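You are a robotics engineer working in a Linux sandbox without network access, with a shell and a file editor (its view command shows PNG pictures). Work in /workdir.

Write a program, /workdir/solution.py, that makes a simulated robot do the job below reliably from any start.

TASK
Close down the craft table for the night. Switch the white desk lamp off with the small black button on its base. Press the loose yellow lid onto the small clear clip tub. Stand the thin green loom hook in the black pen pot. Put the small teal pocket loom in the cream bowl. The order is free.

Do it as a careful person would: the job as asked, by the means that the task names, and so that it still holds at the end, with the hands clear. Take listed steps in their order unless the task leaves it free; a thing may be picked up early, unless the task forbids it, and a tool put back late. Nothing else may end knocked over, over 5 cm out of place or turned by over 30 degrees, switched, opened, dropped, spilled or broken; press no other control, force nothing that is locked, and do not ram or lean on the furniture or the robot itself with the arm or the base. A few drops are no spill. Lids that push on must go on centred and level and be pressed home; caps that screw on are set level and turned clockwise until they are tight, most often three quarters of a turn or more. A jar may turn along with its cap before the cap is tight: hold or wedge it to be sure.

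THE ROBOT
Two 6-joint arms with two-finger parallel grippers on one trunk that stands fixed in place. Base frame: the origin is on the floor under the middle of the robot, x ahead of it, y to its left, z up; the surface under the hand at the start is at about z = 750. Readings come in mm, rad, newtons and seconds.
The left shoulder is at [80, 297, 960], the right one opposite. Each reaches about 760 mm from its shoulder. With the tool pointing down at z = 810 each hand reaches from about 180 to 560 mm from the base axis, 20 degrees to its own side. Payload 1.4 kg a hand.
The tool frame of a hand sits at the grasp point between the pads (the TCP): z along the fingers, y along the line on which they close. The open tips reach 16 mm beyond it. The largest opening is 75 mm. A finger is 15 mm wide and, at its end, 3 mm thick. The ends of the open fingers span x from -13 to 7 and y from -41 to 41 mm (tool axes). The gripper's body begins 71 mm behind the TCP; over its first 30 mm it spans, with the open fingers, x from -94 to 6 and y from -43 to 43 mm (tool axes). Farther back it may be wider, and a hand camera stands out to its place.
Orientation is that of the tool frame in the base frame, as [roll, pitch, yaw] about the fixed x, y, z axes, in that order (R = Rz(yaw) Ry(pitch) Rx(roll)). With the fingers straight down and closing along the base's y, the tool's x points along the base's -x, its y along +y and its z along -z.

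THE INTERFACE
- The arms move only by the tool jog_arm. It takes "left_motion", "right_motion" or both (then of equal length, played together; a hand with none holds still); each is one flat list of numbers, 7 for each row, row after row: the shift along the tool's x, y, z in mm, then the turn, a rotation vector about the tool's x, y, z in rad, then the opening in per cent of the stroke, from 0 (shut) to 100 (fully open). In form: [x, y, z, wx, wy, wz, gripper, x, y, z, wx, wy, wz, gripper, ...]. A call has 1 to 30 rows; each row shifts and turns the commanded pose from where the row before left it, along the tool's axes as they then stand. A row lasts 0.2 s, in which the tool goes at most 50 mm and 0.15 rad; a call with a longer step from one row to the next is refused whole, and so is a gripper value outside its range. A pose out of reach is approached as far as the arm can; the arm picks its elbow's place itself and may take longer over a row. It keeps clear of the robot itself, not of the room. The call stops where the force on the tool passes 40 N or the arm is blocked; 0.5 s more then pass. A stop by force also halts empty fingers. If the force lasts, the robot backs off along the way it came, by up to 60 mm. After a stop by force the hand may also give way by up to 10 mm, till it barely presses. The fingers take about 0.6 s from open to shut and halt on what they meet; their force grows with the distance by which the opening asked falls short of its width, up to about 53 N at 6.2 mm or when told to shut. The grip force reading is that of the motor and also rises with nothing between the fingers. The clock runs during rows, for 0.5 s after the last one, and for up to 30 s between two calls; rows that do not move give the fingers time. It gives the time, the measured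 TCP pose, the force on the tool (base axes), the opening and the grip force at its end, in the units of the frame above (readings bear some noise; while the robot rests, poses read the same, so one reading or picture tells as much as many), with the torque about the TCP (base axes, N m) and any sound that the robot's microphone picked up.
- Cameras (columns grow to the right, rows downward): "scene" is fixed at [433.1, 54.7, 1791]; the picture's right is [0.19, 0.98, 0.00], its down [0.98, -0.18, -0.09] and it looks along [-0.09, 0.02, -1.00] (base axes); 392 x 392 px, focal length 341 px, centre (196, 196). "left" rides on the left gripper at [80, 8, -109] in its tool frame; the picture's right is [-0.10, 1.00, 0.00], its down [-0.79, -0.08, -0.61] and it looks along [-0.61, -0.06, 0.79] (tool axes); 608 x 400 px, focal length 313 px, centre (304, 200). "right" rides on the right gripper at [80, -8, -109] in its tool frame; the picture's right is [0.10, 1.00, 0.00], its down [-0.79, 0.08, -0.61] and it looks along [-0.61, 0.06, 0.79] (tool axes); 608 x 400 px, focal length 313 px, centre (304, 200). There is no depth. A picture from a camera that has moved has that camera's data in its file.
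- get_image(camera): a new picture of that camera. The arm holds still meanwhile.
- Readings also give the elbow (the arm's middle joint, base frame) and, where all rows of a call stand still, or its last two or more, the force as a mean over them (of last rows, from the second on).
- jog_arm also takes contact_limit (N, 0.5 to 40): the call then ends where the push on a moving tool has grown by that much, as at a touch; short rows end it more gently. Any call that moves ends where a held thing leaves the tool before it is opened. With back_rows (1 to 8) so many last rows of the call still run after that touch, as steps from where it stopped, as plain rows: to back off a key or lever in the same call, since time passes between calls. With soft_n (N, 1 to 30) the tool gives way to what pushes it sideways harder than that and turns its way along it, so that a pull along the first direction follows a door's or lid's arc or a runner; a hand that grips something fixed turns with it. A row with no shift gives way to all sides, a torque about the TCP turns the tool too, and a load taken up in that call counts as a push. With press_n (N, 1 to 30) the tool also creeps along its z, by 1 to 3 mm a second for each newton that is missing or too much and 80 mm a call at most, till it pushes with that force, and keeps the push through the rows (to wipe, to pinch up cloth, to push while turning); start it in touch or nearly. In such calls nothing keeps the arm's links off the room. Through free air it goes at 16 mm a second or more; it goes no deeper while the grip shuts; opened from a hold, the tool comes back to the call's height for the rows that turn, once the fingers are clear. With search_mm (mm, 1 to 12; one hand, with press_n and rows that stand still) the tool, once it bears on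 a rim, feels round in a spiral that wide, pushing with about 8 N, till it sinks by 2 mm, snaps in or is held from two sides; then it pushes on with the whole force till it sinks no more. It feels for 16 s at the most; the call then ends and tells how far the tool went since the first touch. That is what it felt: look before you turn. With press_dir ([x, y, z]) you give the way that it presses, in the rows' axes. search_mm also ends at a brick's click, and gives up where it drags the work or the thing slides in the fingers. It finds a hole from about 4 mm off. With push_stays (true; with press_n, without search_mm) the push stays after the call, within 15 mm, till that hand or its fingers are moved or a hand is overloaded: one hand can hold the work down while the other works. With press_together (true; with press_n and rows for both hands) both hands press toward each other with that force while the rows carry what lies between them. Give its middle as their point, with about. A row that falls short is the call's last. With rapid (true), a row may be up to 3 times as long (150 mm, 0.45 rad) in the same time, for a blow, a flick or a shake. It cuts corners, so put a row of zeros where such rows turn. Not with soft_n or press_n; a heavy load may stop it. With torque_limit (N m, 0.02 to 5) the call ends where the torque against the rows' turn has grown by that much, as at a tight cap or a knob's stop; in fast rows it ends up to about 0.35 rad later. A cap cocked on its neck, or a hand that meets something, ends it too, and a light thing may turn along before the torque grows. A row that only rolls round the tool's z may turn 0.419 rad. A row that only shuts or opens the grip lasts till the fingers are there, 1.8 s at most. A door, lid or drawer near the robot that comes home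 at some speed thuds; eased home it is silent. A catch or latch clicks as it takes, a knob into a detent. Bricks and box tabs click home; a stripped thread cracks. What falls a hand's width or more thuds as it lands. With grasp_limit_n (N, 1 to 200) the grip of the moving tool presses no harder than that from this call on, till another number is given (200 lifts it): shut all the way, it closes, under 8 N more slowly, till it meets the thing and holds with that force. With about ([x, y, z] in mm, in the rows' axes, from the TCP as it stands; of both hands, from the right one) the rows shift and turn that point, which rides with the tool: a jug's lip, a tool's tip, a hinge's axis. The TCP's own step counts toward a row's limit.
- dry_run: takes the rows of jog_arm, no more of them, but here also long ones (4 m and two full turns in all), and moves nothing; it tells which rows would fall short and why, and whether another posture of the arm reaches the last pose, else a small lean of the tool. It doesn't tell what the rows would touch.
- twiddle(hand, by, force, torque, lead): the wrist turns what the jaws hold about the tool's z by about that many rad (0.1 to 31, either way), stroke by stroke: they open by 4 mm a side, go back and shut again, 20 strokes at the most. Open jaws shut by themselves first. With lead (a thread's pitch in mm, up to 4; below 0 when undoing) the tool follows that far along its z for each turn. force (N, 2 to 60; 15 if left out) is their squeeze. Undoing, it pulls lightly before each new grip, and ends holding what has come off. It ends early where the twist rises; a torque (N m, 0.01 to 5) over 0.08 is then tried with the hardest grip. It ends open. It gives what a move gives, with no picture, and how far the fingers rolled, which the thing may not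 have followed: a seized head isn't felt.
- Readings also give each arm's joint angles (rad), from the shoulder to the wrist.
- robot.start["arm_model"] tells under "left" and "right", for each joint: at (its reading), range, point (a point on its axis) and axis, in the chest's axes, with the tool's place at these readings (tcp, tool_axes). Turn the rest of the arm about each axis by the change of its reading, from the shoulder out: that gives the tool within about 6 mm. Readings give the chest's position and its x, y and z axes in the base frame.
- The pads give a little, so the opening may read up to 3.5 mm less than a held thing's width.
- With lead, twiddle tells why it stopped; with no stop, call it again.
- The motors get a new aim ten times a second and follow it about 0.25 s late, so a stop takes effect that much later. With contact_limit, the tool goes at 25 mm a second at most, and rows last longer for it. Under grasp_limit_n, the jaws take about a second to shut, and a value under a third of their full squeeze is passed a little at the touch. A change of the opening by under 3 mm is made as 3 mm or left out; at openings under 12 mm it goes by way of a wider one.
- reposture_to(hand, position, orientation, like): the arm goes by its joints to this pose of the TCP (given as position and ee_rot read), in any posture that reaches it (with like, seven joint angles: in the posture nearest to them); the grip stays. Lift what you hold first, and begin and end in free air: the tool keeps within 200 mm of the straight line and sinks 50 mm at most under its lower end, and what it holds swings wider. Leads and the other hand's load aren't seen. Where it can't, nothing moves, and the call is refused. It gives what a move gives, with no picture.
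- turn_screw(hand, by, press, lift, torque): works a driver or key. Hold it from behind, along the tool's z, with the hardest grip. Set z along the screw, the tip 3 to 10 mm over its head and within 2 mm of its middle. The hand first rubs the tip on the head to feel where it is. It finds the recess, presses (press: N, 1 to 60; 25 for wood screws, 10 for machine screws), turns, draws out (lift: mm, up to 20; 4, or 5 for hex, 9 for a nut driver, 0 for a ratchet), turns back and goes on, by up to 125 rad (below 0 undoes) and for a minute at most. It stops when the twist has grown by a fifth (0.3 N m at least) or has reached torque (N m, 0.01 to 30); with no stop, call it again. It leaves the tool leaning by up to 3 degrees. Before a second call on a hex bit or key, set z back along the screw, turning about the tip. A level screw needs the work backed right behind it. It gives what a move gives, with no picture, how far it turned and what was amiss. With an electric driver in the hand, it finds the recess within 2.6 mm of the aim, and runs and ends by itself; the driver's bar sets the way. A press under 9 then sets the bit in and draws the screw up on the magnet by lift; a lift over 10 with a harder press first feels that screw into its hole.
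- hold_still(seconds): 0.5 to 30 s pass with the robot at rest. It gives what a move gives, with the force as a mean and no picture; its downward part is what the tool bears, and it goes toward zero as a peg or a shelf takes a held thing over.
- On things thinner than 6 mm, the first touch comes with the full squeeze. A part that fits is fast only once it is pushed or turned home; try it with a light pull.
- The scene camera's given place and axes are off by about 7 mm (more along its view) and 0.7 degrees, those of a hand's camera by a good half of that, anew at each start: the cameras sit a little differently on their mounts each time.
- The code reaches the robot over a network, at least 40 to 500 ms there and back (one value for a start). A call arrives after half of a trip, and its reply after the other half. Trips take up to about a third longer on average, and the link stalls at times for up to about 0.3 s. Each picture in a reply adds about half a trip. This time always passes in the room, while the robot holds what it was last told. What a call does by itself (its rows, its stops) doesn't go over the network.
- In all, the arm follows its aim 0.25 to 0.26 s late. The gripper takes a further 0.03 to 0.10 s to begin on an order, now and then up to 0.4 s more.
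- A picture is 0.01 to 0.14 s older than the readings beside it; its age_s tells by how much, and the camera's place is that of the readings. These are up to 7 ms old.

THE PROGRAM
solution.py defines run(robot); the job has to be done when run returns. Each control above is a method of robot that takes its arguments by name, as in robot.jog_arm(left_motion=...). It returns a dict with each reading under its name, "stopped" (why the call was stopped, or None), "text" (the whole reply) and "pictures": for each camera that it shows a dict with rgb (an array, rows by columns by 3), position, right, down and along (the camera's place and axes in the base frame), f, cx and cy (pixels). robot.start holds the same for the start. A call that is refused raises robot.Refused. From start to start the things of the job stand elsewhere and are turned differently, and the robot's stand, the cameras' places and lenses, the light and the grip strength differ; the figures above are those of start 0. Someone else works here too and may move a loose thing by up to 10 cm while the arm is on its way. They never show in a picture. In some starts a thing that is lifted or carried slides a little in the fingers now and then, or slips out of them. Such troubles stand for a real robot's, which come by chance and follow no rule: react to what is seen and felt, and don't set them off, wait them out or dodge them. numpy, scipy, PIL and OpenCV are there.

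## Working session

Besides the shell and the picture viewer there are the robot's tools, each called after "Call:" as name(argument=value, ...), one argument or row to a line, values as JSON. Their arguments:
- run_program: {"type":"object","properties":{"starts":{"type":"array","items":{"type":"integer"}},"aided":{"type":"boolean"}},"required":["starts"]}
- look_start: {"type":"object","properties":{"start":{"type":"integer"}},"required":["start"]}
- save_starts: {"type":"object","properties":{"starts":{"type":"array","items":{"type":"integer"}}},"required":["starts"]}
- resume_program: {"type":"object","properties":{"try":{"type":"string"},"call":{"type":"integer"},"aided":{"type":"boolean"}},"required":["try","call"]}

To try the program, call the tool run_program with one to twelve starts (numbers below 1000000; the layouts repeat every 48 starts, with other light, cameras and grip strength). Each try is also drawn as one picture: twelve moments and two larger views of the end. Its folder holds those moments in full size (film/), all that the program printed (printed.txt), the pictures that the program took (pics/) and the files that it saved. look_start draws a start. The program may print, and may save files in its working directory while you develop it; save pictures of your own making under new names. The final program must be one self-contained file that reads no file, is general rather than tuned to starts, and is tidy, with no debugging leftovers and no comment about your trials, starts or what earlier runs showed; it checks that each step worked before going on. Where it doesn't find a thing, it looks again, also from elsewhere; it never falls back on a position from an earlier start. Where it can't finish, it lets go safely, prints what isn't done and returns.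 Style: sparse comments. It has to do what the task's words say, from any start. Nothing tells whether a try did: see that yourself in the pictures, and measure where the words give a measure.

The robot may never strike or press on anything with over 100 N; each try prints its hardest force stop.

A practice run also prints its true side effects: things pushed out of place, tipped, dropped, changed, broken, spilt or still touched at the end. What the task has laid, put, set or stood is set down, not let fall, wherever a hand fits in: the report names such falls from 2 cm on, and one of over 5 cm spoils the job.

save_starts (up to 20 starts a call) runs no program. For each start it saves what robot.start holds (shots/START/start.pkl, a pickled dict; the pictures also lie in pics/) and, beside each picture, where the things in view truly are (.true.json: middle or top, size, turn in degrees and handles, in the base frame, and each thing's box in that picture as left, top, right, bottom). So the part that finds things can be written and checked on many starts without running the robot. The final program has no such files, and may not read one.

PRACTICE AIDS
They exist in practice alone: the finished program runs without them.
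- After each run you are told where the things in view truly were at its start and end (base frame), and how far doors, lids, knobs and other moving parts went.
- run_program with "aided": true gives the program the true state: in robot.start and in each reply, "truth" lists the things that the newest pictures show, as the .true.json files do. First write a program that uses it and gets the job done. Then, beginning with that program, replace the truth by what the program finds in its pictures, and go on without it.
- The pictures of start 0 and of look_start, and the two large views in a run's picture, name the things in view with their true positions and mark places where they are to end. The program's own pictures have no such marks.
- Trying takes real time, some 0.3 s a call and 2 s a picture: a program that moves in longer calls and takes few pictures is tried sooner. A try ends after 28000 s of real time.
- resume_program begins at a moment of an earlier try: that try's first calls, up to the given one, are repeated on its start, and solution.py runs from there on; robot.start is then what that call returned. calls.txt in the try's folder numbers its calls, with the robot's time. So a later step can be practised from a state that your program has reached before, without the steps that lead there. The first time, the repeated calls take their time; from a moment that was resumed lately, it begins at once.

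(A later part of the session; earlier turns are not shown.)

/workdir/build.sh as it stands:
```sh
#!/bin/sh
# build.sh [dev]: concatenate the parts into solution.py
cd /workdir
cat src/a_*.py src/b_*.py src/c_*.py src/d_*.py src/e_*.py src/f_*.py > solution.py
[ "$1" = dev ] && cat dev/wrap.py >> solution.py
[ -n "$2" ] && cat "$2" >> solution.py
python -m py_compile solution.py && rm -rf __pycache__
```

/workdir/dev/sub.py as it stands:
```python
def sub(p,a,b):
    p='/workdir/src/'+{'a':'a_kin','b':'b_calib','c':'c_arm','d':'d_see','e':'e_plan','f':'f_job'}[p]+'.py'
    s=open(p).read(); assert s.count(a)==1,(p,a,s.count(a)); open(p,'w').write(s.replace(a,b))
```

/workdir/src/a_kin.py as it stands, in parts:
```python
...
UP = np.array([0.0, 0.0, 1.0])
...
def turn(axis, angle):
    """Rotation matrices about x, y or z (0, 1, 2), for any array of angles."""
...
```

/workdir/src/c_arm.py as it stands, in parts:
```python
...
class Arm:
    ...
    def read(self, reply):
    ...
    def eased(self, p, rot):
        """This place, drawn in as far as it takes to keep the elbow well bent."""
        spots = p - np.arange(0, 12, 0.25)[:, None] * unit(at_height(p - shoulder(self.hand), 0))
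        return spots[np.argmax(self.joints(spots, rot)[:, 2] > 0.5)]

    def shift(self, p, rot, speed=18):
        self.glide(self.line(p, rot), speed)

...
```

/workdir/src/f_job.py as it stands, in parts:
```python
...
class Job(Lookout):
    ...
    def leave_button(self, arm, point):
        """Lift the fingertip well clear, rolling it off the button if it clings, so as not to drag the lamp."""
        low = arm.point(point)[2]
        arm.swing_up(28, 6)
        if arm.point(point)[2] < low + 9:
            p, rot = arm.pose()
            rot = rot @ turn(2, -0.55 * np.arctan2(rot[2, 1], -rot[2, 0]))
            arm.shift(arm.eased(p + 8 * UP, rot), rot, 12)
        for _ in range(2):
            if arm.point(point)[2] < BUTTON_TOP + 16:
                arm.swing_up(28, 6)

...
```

Call:
run_program(
  starts=[19,67,115,99],
  aided=true,
)

```text
start 19: the program ran to its end; ended at 201 s after 127 calls; force stops 0; side effects: none; picture: runs/053_start19/film.png
truly, at the start (base frame, mm): desk lamp switch middle [770.0, -17.0, 772.0], slid to -0.0 (shut 0.0, open 2.0); clip tub middle [471.0, 21.0, 765.0], turned -135.0 degrees; spare loom hook middle [315.0, 170.0, 753.0], turned -1.0 degrees; pen pot top [240.0, -72.0, 754.0], turned 93.0 degrees; pocket loom middle [375.0, -166.0, 761.0], turned 83.0 degrees; sorting bowl top [362.0, -341.0, 757.0], turned 94.0 degrees; pencil middle [269.0, -86.0, 839.0], turned 156.0 degrees; marker pen middle [239.0, -89.0, 821.0], turned -160.0 degrees; pen middle [216.0, -87.0, 825.0], turned 29.0 degrees; pen middle [263.0, -55.0, 825.0], turned -147.0 degrees; pen middle [239.0, -44.0, 825.0], turned -85.0 degrees; pencil middle [211.0, -58.0, 839.0], turned -26.0 degrees; sorting bowl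 middle [362.0, -341.0, 769.0], turned 94.0 degrees; pen pot middle [240.0, -72.0, 799.0], turned 93.0 degrees; lid middle [590.0, 50.0, 755.0], turned -90.0 degrees
truly, at the end (base frame, mm): desk lamp switch middle [770.0, -17.0, 772.0], slid to -0.0 (shut 0.0, open 2.0); clip tub middle [471.0, 21.0, 765.0], turned -135.0 degrees; spare loom hook middle [315.0, 170.0, 753.0], turned -1.0 degrees; pen pot top [240.0, -72.0, 754.0], turned 93.0 degrees; pocket loom middle [375.0, -166.0, 761.0], turned 83.0 degrees; sorting bowl top [362.0, -341.0, 757.0], turned 94.0 degrees; sorting bowl middle [362.0, -341.0, 769.0], turned 94.0 degrees; pencil middle [269.0, -86.0, 839.0], turned 156.0 degrees; pen middle [216.0, -87.0, 825.0], turned 29.0 degrees; marker pen middle [239.0, -89.0, 821.0], turned -160.0 degrees; pencil middle [211.0, -58.0, 839.0], turned -26.0 degrees; pen middle [263.0, -55.0, 825.0], turned -147.0 degrees; pen pot middle [240.0, -72.0, 799.0], turned 93.0 degrees; pen middle [239.0, -44.0, 825.0], turned -85.0 degrees; band drawer middle [392.0, -120.0, 651.0], slid to 0.0 (shut 0.0, open 280.0); loom hook middle [588.0, -542.0, 753.0], turned 48.0 degrees
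truly, parts that move: desk lamp switch slides from 0 (shut) to 2 (open) mm: -0 at the start, -0 to 2 on the way, -0 at the end; band drawer slides from 0 (shut) to 280 (open) mm: 0 at the start, 0 to 0 on the way, 0 at the end
[[1.0, 0.95, 18.0], [1.0, 0.96, 31.0], [1.0, 0.95, 16.0], [1.0, 0.95, 18.0], [2.0, 0.96, 41.0], [2.0, 0.96, 44.0]]

start 67: the program ran to its end; ended at 209 s after 124 calls; force stops 0; side effects: desk lamp tipped; desk lamp was pushed out of place; picture: runs/053_start67/film.png
truly, at the start (base frame, mm): desk lamp switch middle [770.0, -17.0, 772.0], slid to -0.0 (shut 0.0, open 2.0); clip tub middle [471.0, 21.0, 765.0], turned -135.0 degrees; spare loom hook middle [315.0, 170.0, 753.0], turned -1.0 degrees; pen pot top [240.0, -72.0, 754.0], turned 93.0 degrees; pocket loom middle [375.0, -166.0, 761.0], turned 83.0 degrees; sorting bowl top [362.0, -341.0, 757.0], turned 94.0 degrees; pencil middle [269.0, -86.0, 839.0], turned 156.0 degrees; pen middle [239.0, -44.0, 825.0], turned -85.0 degrees; pen middle [216.0, -87.0, 825.0], turned 29.0 degrees; marker pen middle [239.0, -89.0, 821.0], turned -160.0 degrees; pen middle [263.0, -55.0, 825.0], turned -147.0 degrees; pencil middle [211.0, -58.0, 839.0], turned -26.0 degrees; pen pot middle [240.0, -72.0, 799.0], turned 93.0 degrees; sorting bowl middle [362.0, -341.0, 769.0], turned 94.0 degrees; lid middle [590.0, 50.0, 755.0], turned -90.0 degrees
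truly, at the end (base frame, mm): desk lamp switch middle [771.0, 104.0, 810.0], slid to -0.0 (shut 0.0, open 2.0); clip tub middle [471.0, 21.0, 765.0], turned -135.0 degrees; spare loom hook middle [315.0, 170.0, 753.0], turned -1.0 degrees; pen pot top [240.0, -72.0, 754.0], turned 93.0 degrees; pocket loom middle [375.0, -166.0, 761.0], turned 83.0 degrees; sorting bowl top [362.0, -341.0, 757.0], turned 94.0 degrees; sorting bowl middle [362.0, -341.0, 769.0], turned 94.0 degrees; pencil middle [269.0, -86.0, 839.0], turned 156.0 degrees; pen middle [216.0, -87.0, 825.0], turned 29.0 degrees; marker pen middle [239.0, -89.0, 821.0], turned -160.0 degrees; pencil middle [211.0, -58.0, 839.0], turned -26.0 degrees; pen middle [263.0, -55.0, 825.0], turned -147.0 degrees; pen pot middle [240.0, -72.0, 799.0], turned 93.0 degrees; pen middle [239.0, -44.0, 825.0], turned -85.0 degrees; band drawer middle [392.0, -120.0, 651.0], slid to 0.0 (shut 0.0, open 280.0); loom hook middle [588.0, -542.0, 753.0], turned 48.0 degrees
truly, parts that move: desk lamp switch slides from 0 (shut) to 2 (open) mm: -0 at the start, -0 to 2 on the way, -0 at the end; band drawer slides from 0 (shut) to 280 (open) mm: 0 at the start, 0 to 0 on the way, 0 at the end
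[[2.0, 0.97, 43.0], [2.0, 0.97, 44.0], [1.0, 0.96, 16.0], [2.0, 0.97, 49.0], [2.0, 0.97, 47.0], [2.0, 0.63, 34.0]]

start 115: the program ran to its end; ended at 205 s after 128 calls; force stops 0; side effects: none; picture: runs/053_start115/film.png
truly, at the start (base frame, mm): desk lamp switch middle [770.0, -17.0, 772.0], slid to -0.0 (shut 0.0, open 2.0); clip tub middle [471.0, 21.0, 765.0], turned -135.0 degrees; spare loom hook middle [315.0, 170.0, 753.0], turned -1.0 degrees; pocket loom middle [375.0, -166.0, 761.0], turned 83.0 degrees; sorting bowl top [362.0, -341.0, 757.0], turned 94.0 degrees; pencil middle [269.0, -86.0, 839.0], turned 156.0 degrees; marker pen middle [239.0, -89.0, 821.0], turned -160.0 degrees; pen middle [263.0, -55.0, 825.0], turned -147.0 degrees; pen middle [239.0, -44.0, 825.0], turned -85.0 degrees; pencil middle [211.0, -58.0, 839.0], turned -26.0 degrees; sorting bowl middle [362.0, -341.0, 769.0], turned 94.0 degrees; pen pot middle [240.0, -72.0, 799.0], turned 93.0 degrees; lid middle [590.0, 50.0, 755.0], turned -90.0 degrees
truly, at the end (base frame, mm): desk lamp switch middle [770.0, -17.0, 772.0], slid to -0.0 (shut 0.0, open 2.0); clip tub middle [471.0, 21.0, 765.0], turned -135.0 degrees; spare loom hook middle [315.0, 170.0, 753.0], turned -1.0 degrees; pen pot top [240.0, -72.0, 754.0], turned 93.0 degrees; pocket loom middle [375.0, -166.0, 761.0], turned 83.0 degrees; sorting bowl top [362.0, -341.0, 757.0], turned 94.0 degrees; sorting bowl middle [362.0, -341.0, 769.0], turned 94.0 degrees; pencil middle [269.0, -86.0, 839.0], turned 156.0 degrees; pen middle [216.0, -87.0, 825.0], turned 29.0 degrees; marker pen middle [239.0, -89.0, 821.0], turned -160.0 degrees; pencil middle [211.0, -58.0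, 839.0], turned -26.0 degrees; pen middle [263.0, -55.0, 825.0], turned -147.0 degrees; pen pot middle [240.0, -72.0, 799.0], turned 93.0 degrees; pen middle [239.0, -44.0, 825.0], turned -85.0 degrees; band drawer middle [392.0, -120.0, 651.0], slid to 0.0 (shut 0.0, open 280.0); loom hook middle [588.0, -542.0, 753.0], turned 48.0 degrees
truly, parts that move: desk lamp switch slides from 0 (shut) to 2 (open) mm: -0 at the start, -0 to 2 on the way, -0 at the end; band drawer slides from 0 (shut) to 280 (open) mm: 0 at the start, 0 to 0 on the way, 0 at the end
[[1.0, 0.96, 20.0], [1.0, 0.96, 24.0], [1.0, 0.96, 30.0], [1.0, 0.96, 25.0], [1.0, 0.96, 28.0], [1.0, 0.96, 28.0]]

start 99: the program ran to its end; ended at 294 s after 148 calls; force stops 0; side effects: none; picture: runs/053_start99/film.png
truly, at the start (base frame, mm): desk lamp switch middle [720.0, 33.0, 772.0], slid to -0.0 (shut 0.0, open 2.0); clip tub middle [330.0, 194.0, 765.0], turned 122.0 degrees; spare loom hook middle [206.0, 19.0, 753.0], turned 91.0 degrees; pen pot top [326.0, 14.0, 754.0], turned -135.0 degrees; pocket loom middle [458.0, 22.0, 761.0], turned -9.0 degrees; sorting bowl top [249.0, -147.0, 757.0], turned -148.0 degrees; pencil middle [335.0, -17.0, 839.0], turned 106.0 degrees; pen middle [305.0, -5.0, 825.0], turned 47.0 degrees; pen middle [298.0, 20.0, 825.0], turned -15.0 degrees; pencil middle [317.0, 45.0, 839.0], turned -73.0 degrees; pen middle [353.0, 6.0, 825.0], turned 161.0 degrees; marker pen middle [339.0, 24.0, 821.0], turned -28.0 degrees; pen pot middle [326.0, 14.0, 799.0], turned -135.0 degrees; sorting bowl middle [249.0, -147.0, 769.0], turned -148.0 degrees; lid middle [540.0, 100.0, 755.0], turned -90.0 degrees
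truly, at the end (base frame, mm): desk lamp switch middle [714.0, 35.0, 772.0], slid to -0.0 (shut 0.0, open 2.0); clip tub middle [330.0, 194.0, 765.0], turned 122.0 degrees; spare loom hook middle [206.0, 19.0, 753.0], turned 91.0 degrees; pocket loom middle [458.0, 22.0, 761.0], turned -9.0 degrees; sorting bowl top [249.0, -147.0, 757.0], turned -148.0 degrees; sorting bowl middle [249.0, -147.0, 769.0], turned -148.0 degrees; pencil middle [317.0, 45.0, 839.0], turned -73.0 degrees; pen middle [298.0, 20.0, 825.0], turned -15.0 degrees; pencil middle [335.0, -17.0, 839.0], turned 106.0 degrees; marker pen middle [339.0, 24.0, 821.0], turned -28.0 degrees; loom hook middle [538.0, -492.0, 753.0], turned 48.0 degrees; pen middle [305.0, -5.0, 825.0], turned 47.0 degrees; pen middle [353.0, 6.0, 825.0], turned 161.0 degrees; pen pot middle [326.0, 14.0, 799.0], turned -135.0 degrees; kitchen scale middle [300.0, -700.0, 759.0], turned -90.0 degrees
truly, parts that move: desk lamp switch slides from 0 (shut) to 2 (open) mm: -0 at the start, -0 to 2 on the way, -0 at the end
[[3.0, 0.56, 61.0], [1.0, 0.85, 27.0], [1.0, 0.85, 23.0], [2.0, 0.53, 19.0], [2.0, 0.55, 17.0], [2.0, 0.55, 21.0]]
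```

```bash
cd /workdir; tail -42 runs/053_start67/log.txt | cut -c1-170; echo; grep -A4 leave_button runs/053_start99/log.txt | grep -E "leave|mv#" | cut -c1-130
```

```text
 mv#94 r t156 [769.2  -9.2 830.7] F [ 4.6  2.1 -3.3] o0.0 g43 lag [  0 -25  17 -39   0   5]
mv#95 r t159 [707.1 -22.4 838. ] F [ 6.8  2.7 -3.2] o0.0 g43 lag [  2 -21  16 -42   2   9]
mv#96 r t162 [761.9 -11.1 798.3] F [-6.6 -2.5  3. ] o0.0 g43 lag [ -4  23 -24 -16  -5   2]
lower(right, [759.95 -14.3  783.44], None) #96
 mv#97 r t163 [761.8 -14.7 792.9] F [ 2.   1.1 -0.3] o0.0 g43 lag [ -2  21 -16 -14   0   1]
 mv#98 r t164 [760.7 -13.2 792.1] F [0.4 1.  1.2] o0.0 g43 lag [  1  25 -19 -11   1   3]
 mv#99 r t165 [760.3 -13.2 789.8] F [ 4.5  2.1 -0.7] o0.0 g43 lag [ -2  21 -13 -12   2   2]
 mv#100 r t166 [760.4 -14.7 787.3] F [ 5.6  1.5 -1.5] o0.0 g43 lag [ -4  19 -10 -14  -1   2]
 mv#101 r t167 [759.9 -14.8 786.1] F [ 2.  -0.1  1.6] o0.0 g43 lag [ -1  23 -17 -10  -1   1]
 mv#102 r t168 [759.  -15.1 781.5] F [-12.2  -4.1   4.2] o0.0 g43 lag [  1  18 -13 -14   1   1]
 => -1.94 5.6s
press(right, [ 0.   -2.98 15.7 ], [1.20, 2, 3, 4.50, 5.50], never, 768.00) #102
 mv#103 r t169 [758.1 -13.5 781.4] F [ 6.6  2.4 -1.1] o0.0 g43 lag [ -2  35 -14  13  -2   2]
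 mv#104 r t170 [757.4 -13.6 778.3] F [-12.3  -4.6   7.8] o0.0 g43 lag [ -2  40 -14  37  -2  -3] >> None ['heard: click']
 mv#105 r t171 [757.6 -14.9 777.7] F [-9.4 -3.8  7.7] o0.0 g43 lag [  0  53 -15  64   0  -6]
 mv#106 r t172 [757.4 -15.3 776.9] F [-5.6 -2.3  7.6] o0.0 g43 lag [  1  70 -17 109   0 -13]
 mv#107 r t173 [758.7 -13.9 781.5] F [-2.4 -1.3  1.7] o0.0 g43 lag [0 0 0 0 0 0] >> stopped in row 2 (right hand): the arm was blocked (hand on something outside); the co
 => False 8.3s
leave_button(right, [ 0.   -2.98 15.7 ]) #107
 mv#108 r t175 [761.8 -12.5 796.1] F [-0.7  0.1 -2.5] o0.0 g43 lag [  1 -28  12 -36   3   9]
 mv#109 r t176 [767.2 -10.2 828.6] F [14.2  4.4 -5.6] o0.0 g43 lag [  0 -23  16 -39   2   9]
mv#110 r t180 [706.2 -21.5 836.9] F [ 7.3  3.2 -3.8] o0.0 g43 lag [  3 -19  15 -47  11  12]
mv#111 r t182 [764.1 -10.6 799.6] F [0.1 0.6 0.5] o0.0 g43 lag [ -4  18 -10 -24  -5   4]
lower(right, [760.56 -12.76 783.44], None) #111
 mv#112 r t183 [763.  -11.6 794.4] F [-2.1 -0.3  1.2] o0.0 g43 lag [ -4  10   4 -33  -3   7]
 mv#113 r t184 [761.6 -12.7 788.6] F [-6.4 -1.9  3.4] o0.0 g43 lag [ -4  17  -7 -26  -3   6]
 mv#114 r t185 [760.9 -12.1 787.8] F [-1.6 -0.5  1.9] o0.0 g43 lag [ -3  20 -11 -24  -3   6]
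 mv#115 r t186 [761.  -13.1 785.9] F [-5.4 -2.5  2.3] o0.0 g43 lag [ -4  18  -8 -22  -3   7]
 mv#116 r t187 [760.4 -13.4 784. ] F [-10.4  -3.3   5.2] o0.0 g43 lag [ -1  22 -14 -23  -2   6]
 => 0.56 4.5s
press(right, [ 0.   -2.98 15.7 ], [1.20, 2, 3, 4.50, 5.50], never, 768.00) #116
 mv#117 r t188 [758.8 -13.7 780. ] F [5.8 4.1 0. ] o0.0 g43 lag [  0  40 -29  16  -1  11] >> None ['heard: click']
 mv#118 r t189 [758.3 -12.6 777.7] F [-13.6  -6.2   8.3] o0.0 g43 lag [ -2  42 -18  32  -3  15]
 mv#119 r t190 [758.1 -13.1 777.7] F [-4.9 -2.3  5.6] o0.0 g43 lag [ -2  60 -29  66  -3  11]
 mv#120 r t191 [758.8 -11.6 779.5] F [ 1.1 -0.4  0.6] o0.0 g43 lag [0 0 0 0 0 0] >> stopped in row 1 (right hand): the arm was blocked; the commanded pose is now the meas
 => False 4.6s
leave_button(right, [ 0.   -2.98 15.7 ]) #120
 mv#121 r t193 [758.4 -11.5 783.4] F [15.   6.3 -9.9] o0.0 g43 lag [  0 -28 -21 -16   1   9]
 mv#122 r t199 [747.4   9.6 815.1] F [-6.2  0.7  1.4] o0.0 g43 lag [-24  -5  -4 -23  34 -14] >> None ['heard: click']
mv#123 r t204 [714.5 -43.2 834.1] F [ 9.   3.8 -4.9] o0.0 g43 lag [  1 -18   4 -15   8  -7]
park_both() #123
 mv#124 r t209 [ 252.1 -362.2  986.4] F [2.4 0.5 0.6] o0.0 g43 lag [  3 -27  26 -11  -2   2]

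leave_button(left, [ 0.   -2.96 15.7 ]) #55
 mv#56 l t126 [717.4  40.2 786.7] F [ 3.5 -1.9 -5.8] o0.0 g46 lag [ -1 -51  -1 -16  -2  -3]
 mv#57 l t132 [716.7  38.8 799.8] F [-11.8   5.5   0.8] o0.0 g46 lag [ -5  -4 -15   1  -2   2]
 mv#58 l t134 [724.7  35.8 845.2] F [ 3.3 -1.6 -1.7] o0.0 g45 lag [ -2  -9 -21   7   1  -4]
mv#59 l t140 [674.8  56.1 860.5] F [ 6.1 -2.7 -3.2] o0.0 g46 lag [  4 -14   3  -6   6 -10]
leave_button(left, [ 0.   -2.96 15.7 ]) #75
 mv#76 l t162 [722.2  37.3 812.9] F [ 7.5 -4.6 -3.2] o0.0 g45 lag [ -1 -14  -3  -6  -3  -5]
mv#77 l t165 [674.5  55.8 857.9] F [10.4 -4.8 -3.2] o0.0 g45 lag [  4 -21  11  -4   5  -1]
mv#78 l t167 [716.7  36.9 801.7] F [-14.8   7.    4.4] o0.0 g45 lag [ -4  23 -14  -2  -9  -9]
leave_button(left, [ 0.   -2.96 15.7 ]) #90
 mv#91 l t184 [719.   37.6 808.9] F [-3.   1.3 -0.7] o0.0 g46 lag [ -1 -15 -10  -3  -1  -6]
mv#92 l t186 [676.6  55.  866.9] F [ 6.4 -3.4 -1.9] o0.0 g45 lag [  4 -15   1   4   5   3]
mv#93 l t189 [719.   35.2 798.6] F [-14.2   7.2   3.8] o0.0 g45 lag [ -3  17 -13   6  -1  -9]
leave_button(left, [ 0.   -2.96 15.7 ]) #107
 mv#108 l t208 [717.8  38.7 787.3] F [ 6.3 -3.4 -5.4] o0.0 g46 lag [  2 -48  -3 -10  11   1]
 mv#109 l t214 [720.4  38.1 804.3] F [-7.8  3.5  1. ] o0.0 g46 lag [  1 -15  16 -16   9  -6]
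mv#110 l t220 [674.6  55.1 870.4] F [-0.1  0.6 -0.5] o0.0 g45 lag [  8 -20   9 -16  15 -14]
mv#111 l t222 [719.8  35.2 802.4] F [-7.9  3.6  2.6] o0.0 g46 lag [  1  20 -16  -1   6 -13]
leave_button(left, [ 0.   -2.96 15.7 ]) #126
 mv#127 l t243 [717.4  38.5 786.9] F [ 8.8 -4.3 -7.1] o0.0 g46 lag [  1 -49  -4 -29  11 -15]
 mv#128 l t249 [718.4  36.1 802.4] F [12.7 -6.1 -3.2] o0.0 g45 lag [ -1  -6 -11  -2  10  -4]
mv#129 l t254 [676.   57.1 873.3] F [-0.1  0.3 -0.6] o0.0 g45 lag [  9 -17   7 -18  16 -16]
mv#130 l t257 [719.3  34.5 801.7] F [-8.   4.2  2.7] o0.0 g45 lag [ -3  23 -28  10   0 -20]
leave_button(left, [ 0.   -2.96 15.7 ]) #143
 mv#144 l t274 [717.3  39.2 787.8] F [11.7 -5.9 -8.1] o0.0 g46 lag [  2 -43 -18 -17  16 -14]
 mv#145 l t280 [719.5  37.  806.1] F [-2.7  2.  -0.4] o0.0 g45 lag [ -1  -3 -11  -8  10  -3]
mv#146 l t286 [674.8  55.5 872.7] F [ 7.7 -2.4 -1. ] o0.0 g45 lag [  6 -14   0 -13  12 -20]
```

View /workdir/runs/053_start67/film.png

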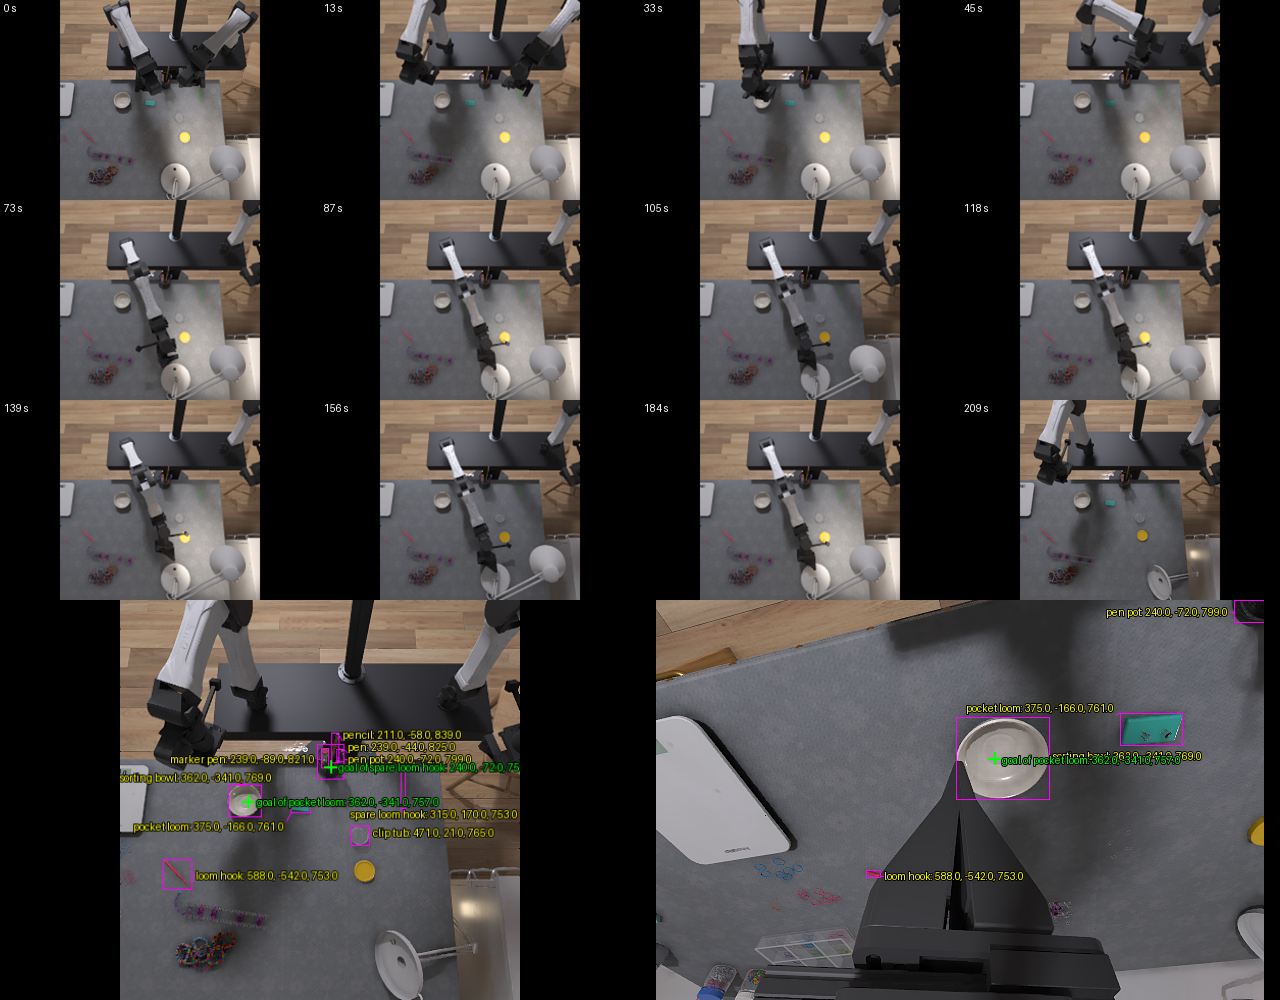

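```bash
cd /workdir; sed -n '118,126p' runs/053_start67/calls.txt; cat > solution.py <<'EOF'
import numpy as np
from scipy.spatial.transform import Rotation
H = 'right'
def show(tag, r):
    t = [np.round(x.get('centre', x.get('top', [0])), 0).tolist() for x in r.get('truth', []) if x['name'] in ('desk lamp switch', 'desk lamp')]
    print(tag, r[H + '_position'], np.round(Rotation.from_euler('xyz', r[H + '_ee_rot']).as_matrix()[2], 2), r[H + '_force'], *t, r.get('stopped') or '', [l for l in r['text'].split('\n') if l.startswith('heard')] or '')
def run(robot):
    r = robot.start; show('start', r); robot.get_image(camera='scene')
    R = Rotation.from_euler('xyz', r[H + '_ee_rot']).as_matrix()
    total = -np.arctan2(R[2, 1], -R[2, 0])
    for i in range(5):
        show('roll', robot.jog_arm(**{H + '_motion': [0, 0, 0, 0, 0, float(total * 0.03), 0] * 3}))
    robot.get_image(camera='scene'); show('end', robot.hold_still(seconds=2.0))
EOF
```

```text
118 189.1 s jog_arm
119 189.9 s jog_arm
120 191.3 s jog_arm
121 193.2 s jog_arm
122 198.6 s jog_arm
123 204.1 s jog_arm
124 208.9 s jog_arm
```

Call:
resume_program(
  try="053_start67",
  call=121,
  aided=true,
)

```text
start 67: the program ran to its end; ended at 202 s after 8 calls; force stops 0; side effects: desk lamp switch is still touched; clip tub/cap is still touched; picture: runs/054_start67/film.png
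truly, at the start (base frame, mm): desk lamp switch middle [770.0, -17.0, 772.0], slid to -0.0 (shut 0.0, open 2.0); clip tub middle [471.0, 21.0, 765.0], turned -135.0 degrees; spare loom hook middle [315.0, 170.0, 753.0], turned -1.0 degrees; pen pot top [240.0, -72.0, 754.0], turned 93.0 degrees; pocket loom middle [375.0, -166.0, 761.0], turned 83.0 degrees; sorting bowl top [362.0, -341.0, 757.0], turned 94.0 degrees; pencil middle [269.0, -86.0, 839.0], turned 156.0 degrees; pen middle [239.0, -44.0, 825.0], turned -85.0 degrees; pen middle [216.0, -87.0, 825.0], turned 29.0 degrees; marker pen middle [239.0, -89.0, 821.0], turned -160.0 degrees; pen middle [263.0, -55.0, 825.0], turned -147.0 degrees; pencil middle [211.0, -58.0, 839.0], turned -26.0 degrees; pen pot middle [240.0, -72.0, 799.0], turned 93.0 degrees; sorting bowl middle [362.0, -341.0, 769.0], turned 94.0 degrees; lid middle [590.0, 50.0, 755.0], turned -90.0 degrees
truly, at the end (base frame, mm): desk lamp switch middle [769.0, -17.0, 772.0], slid to -0.0 (shut 0.0, open 2.0); clip tub middle [471.0, 21.0, 765.0], turned -135.0 degrees; spare loom hook middle [315.0, 170.0, 753.0], turned -1.0 degrees; pen pot top [240.0, -72.0, 754.0], turned 93.0 degrees; pocket loom middle [375.0, -166.0, 761.0], turned 83.0 degrees; sorting bowl top [362.0, -341.0, 757.0], turned 94.0 degrees; desk lamp middle [763.0, 70.0, 978.0], turned -143.0 degrees; lid middle [588.0, 40.0, 755.0], turned -89.0 degrees; desk lamp cord middle [966.0, -10.0, 795.0]; desk lamp plug middle [1038.0, 50.0, 880.0], turned -90.0 degrees; peg loom middle [710.0, -383.0, 761.0], turned 81.0 degrees; flame loom bracelet middle [777.0, -384.0, 756.0]; rainbow loom bracelet middle [800.0, -401.0, 753.0]; thick loom bracelet middle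 [820.0, -404.0, 763.0]; harlequin loom bracelet middle [814.0, -444.0, 762.0]; chain loom bracelet middle [833.0, -442.0, 762.0]
truly, parts that move: desk lamp switch slides from 0 (shut) to 2 (open) mm: -0 at the start, -0 to 2 on the way, -0 at the end
start [758.1, -16.9, 779.3] [-0.08  0.94 -0.32] [16.4, 5.9, -10.2] [769.0, -17.0, 772.0] [764.0, 69.0, 978.0]  
roll [758.0, -17.1, 779.1] [-0.19  0.93 -0.31] [5.0, 2.1, -4.3] [769.0, -17.0, 772.0] [764.0, 69.0, 978.0]  
roll [758.1, -16.8, 779.7] [-0.31  0.89 -0.32] [1.8, 0.2, -5.0] [769.0, -17.0, 772.0] [764.0, 69.0, 978.0]  
roll [757.8, -16.2, 779.8] [-0.42  0.85 -0.32] [-4.3, -0.8, -2.3] [769.0, -17.0, 772.0] [764.0, 69.0, 978.0]  
roll [757.3, -16.1, 782.8] [-0.52  0.79 -0.33] [6.9, 5.1, -6.3] [768.0, -17.0, 773.0] [762.0, 73.0, 978.0]  
roll [761.3, -13.5, 811.7] [-0.59  0.75 -0.31] [-3.9, -1.7, 4.7] [768.0, -17.0, 773.0] [763.0, 73.0, 978.0]  
end [753.5, -17.8, 783.4] [-0.59  0.72 -0.37] [0.6, 0.3, 0.7] [769.0, -17.0, 772.0] [763.0, 70.0, 978.0]
```

```bash
cd /workdir; python - <<'EOF'
exec(open('dev/sub.py').read())
sub('f','''            rot = rot @ turn(2, -0.55 * np.arctan2(rot[2, 1], -rot[2, 0]))
            arm.shift(arm.eased(p + 8 * UP, rot), rot, 12)
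''','''            rot = rot @ turn(2, -0.45 * np.arctan2(rot[2, 1], -rot[2, 0]))
            arm.shift(arm.eased(p, rot), rot, 12)
''')
EOF
./build.sh dev; grep -n "close_tub" -A200 runs/037_start105/log.txt | grep -n "seat_lid" -A32 | cut -c1-170 | cut -d- -f3- | head -60
```

```text
1.])) #83
  mv#84 l t163 [294.6 332.  799.1] F [-0.7  0.8  2. ] o65.4 g24 lag [ -2   2   3   3  -5 -14]
  settle(left, [295.43 332.4  799.73], R(z=[ 0.  0. -1.]), 0.80) #84
   mv#85 l t164 [294.7 332.7 799.3] F [-1.  -0.2 -0.1] o65.4 g23 lag [  1   4 -13  13   5  -9]
  lower(left, [295.43 332.4  784.73], R(z=[ 0.  0. -1.])) #85
   mv#86 l t165 [296.1 332.5 798.2] F [-3.2  0.3  0.6] o65.4 g23 lag [ 0  5 -9  2  3  1]
   mv#87 l t166 [295.2 332.7 796.4] F [ 0.1 -0.8  1.1] o65.4 g23 lag [ 0  6  2  1 -2  1]
   mv#88 l t167 [295.2 332.9 795. ] F [0.3 1.  2.9] o65.4 g24 lag [ 6  6  4 -3  8  2]
   mv#89 l t168 [295.6 332.7 794.5] F [1.  1.3 5.1] o65.4 g24 lag [ 4 11  6 -9  4  2]
   mv#90 l t169 [297.4 332.5 795.1] F [ 2.8  1.7 -1.1] o65.4 g24 lag [ 0 -3 -4 11  2 -5]
   => 9.82 6.5s
  press(left, [ 1.41  0.   15.43], [5, 9, 14], snap, 761.30) #90
   mv#91 l t170 [296.4 332.5 792.5] F [-2.1  0.5  0.4] o65.4 g24 lag [ 0  4 -2  3 -1 -2]
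   mv#92 l t170 [296.6 332.5 790.6] F [0.2 0.4 3.2] o65.4 g24 lag [ 0 11  1 -1 -4 -3]
   mv#93 l t171 [296.5 332.8 789.7] F [ 0.8 -0.7  7.3] o65.4 g24 lag [  3  22   8 -16  -6  -1]
   mv#94 l t172 [292.6 333.  792. ] F [ 1.7  0.6 -1.8] o65.4 g24 lag [  3 -11 -14  14   1  -3]
   => False 6.0s
  => False 15.3s
 mv#95 l t173 [289.9 332.8 821.5] F [ 0.9 -0.4 -1.5] o65.4 g24 lag [  1  -5 -21  15   2  -3]
 bring(left, Hold(lid [ 1.4  0.  15.4] tilt 0)) #95
  mv#96 l t175 [298.5 331.9 888.6] F [ 0.9  0.1 -2.3] o65.4 g23 lag [ -1 -15 -10   9  -3  -2]
  pic 23 left ties 6 slack [ 0.5  0.4  0.2 -0.2 -0.7  0.2]
  see_hold(left, Hold(lid [ 1.4  0.  15.4] tilt 0), view) #97
   => 0.00 0.0s
  measure([view], tub, [294.52 332.46   0.  ]) #97
   => [289.69 331.55   0.  ] 0.1s
  => [[291.1  331.55 788.73], R(z=[ 0.  0. -1.])] 3.5s
 mv#98 l t178 [292.2 331.4 811.7] F [ 0.2 -0.6  1.7] o65.4 g23 lag [ -9   0   7   1  -7 -11]
 pic 24 left ties 6 slack [ 0.2 -0.9  0.6  0.3 -1.4 -0.4]
 see_hold(left, Hold(lid [ 1.4  0.  15.4] tilt 0), view) #99
  => 0.00 0.0s
1.])) #99
  mv#100 l t181 [288.1 331.6 801. ] F [ 0.2 -1.7  1.7] o65.4 g24 lag [-5  8  3 -1 -4 -4]
  settle(left, [288.92 331.25 799.73], R(z=[ 0.  0. -1.]), 0.80) #100
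   mv#101 l t182 [288.3 331.5 799.4] F [-2.8 -0.3  1.4] o65.4 g24 lag [  1   9 -11   2   5  -1]
  lower(left, [288.92 331.25 784.73], R(z=[ 0.  0. -1.])) #101
   mv#102 l t183 [290.9 332.3 797.8] F [-0.8 -1.   1.9] o65.4 g23 lag [ 2  9 -7  4  4 -7]
   mv#103 l t184 [288.  331.8 795.1] F [-1.3  1.3  3.2] o65.4 g24 lag [ 4  5  4  3 -1  1]
   mv#104 l t185 [288.3 331.9 794.8] F [-0.6  1.1  3.3] o65.4 g23 lag [ 6  8  8 -9 -4  9]
   mv#105 l t186 [288.6 330.9 794.5] F [-0.5  1.9  6.9] o65.4 g24 lag [  4  12  12 -18  -8   4]
   mv#106 l t187 [288.5 331.6 795.3] F [-2.3 -0.4  1.2] o65.4 g24 lag [-2  3 -4  1 -3 -3]
   => 9.82 9.4s
  press(left, [ 1.41  0.   15.43], [5, 9, 14], snap, 761.30) #106
   mv#107 l t188 [288.7 331.6 794.5] F [-1.  -0.5  5.4] o65.4 g23 lag [ -2  14   3 -15  -6  -3]
   mv#108 l t188 [288.8 331.5 793.8] F [-0.5 -0.3  9.7] o65.4 g23 lag [ -1  21  10 -28  -7  -3]
   mv#109 l t189 [288.6 331.2 791.5] F [ 0.   0.2 12.3] o65.4 g24 lag [ -1  30  12 -36  -9  -1]
   mv#110 l t190 [288.3 330.8 793.2] F [-0.2  0.6  0.8] o65.4 g23 lag [-3 -5 -6  8  0 -5]
   => False 6.2s
  => False 18.2s
 mv#111 l t191 [287.8 330.8 820.7] F [ 0.8  2.  -2.6] o65.4 g24 lag [  0 -12 -14  11  -3   0]
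 bring(left, Hold(lid [ 1.4  0.  15.4] tilt 0)) #111
  mv#112 l t193 [341.8 329.9 826.8] F [-2.9  0.5  0.4] o64.8 g26 lag [ -2  13 -15  10  -4   1]
  pic 25 left ties 6 slack [ 0.2  0.8 -0.2  0.1 -0.9 -0.8]
  see_hold(left, Hold(lid [ 1.4  0.  15.4] tilt 0), view) #113
   => 0.00 0.0s
  measure([view], tub, [289.69 331.55   0.  ]) #113
   => [290.05 331.01   0.  ] 0.1s
  => [[291.46 331.01 788.73], R(z=[ 0.  0. -1.])] 4.6s
 mv#114 l t197 [289.7 332.2 810.7] F [ 3.2 -0.9 -2.2] o64.8 g26 lag [-1 -3 -5  0  4  0]
 pic 26 left ties 6 slack [ 0.4  0.1  0.2 -0.5  0.2  0.3]
```

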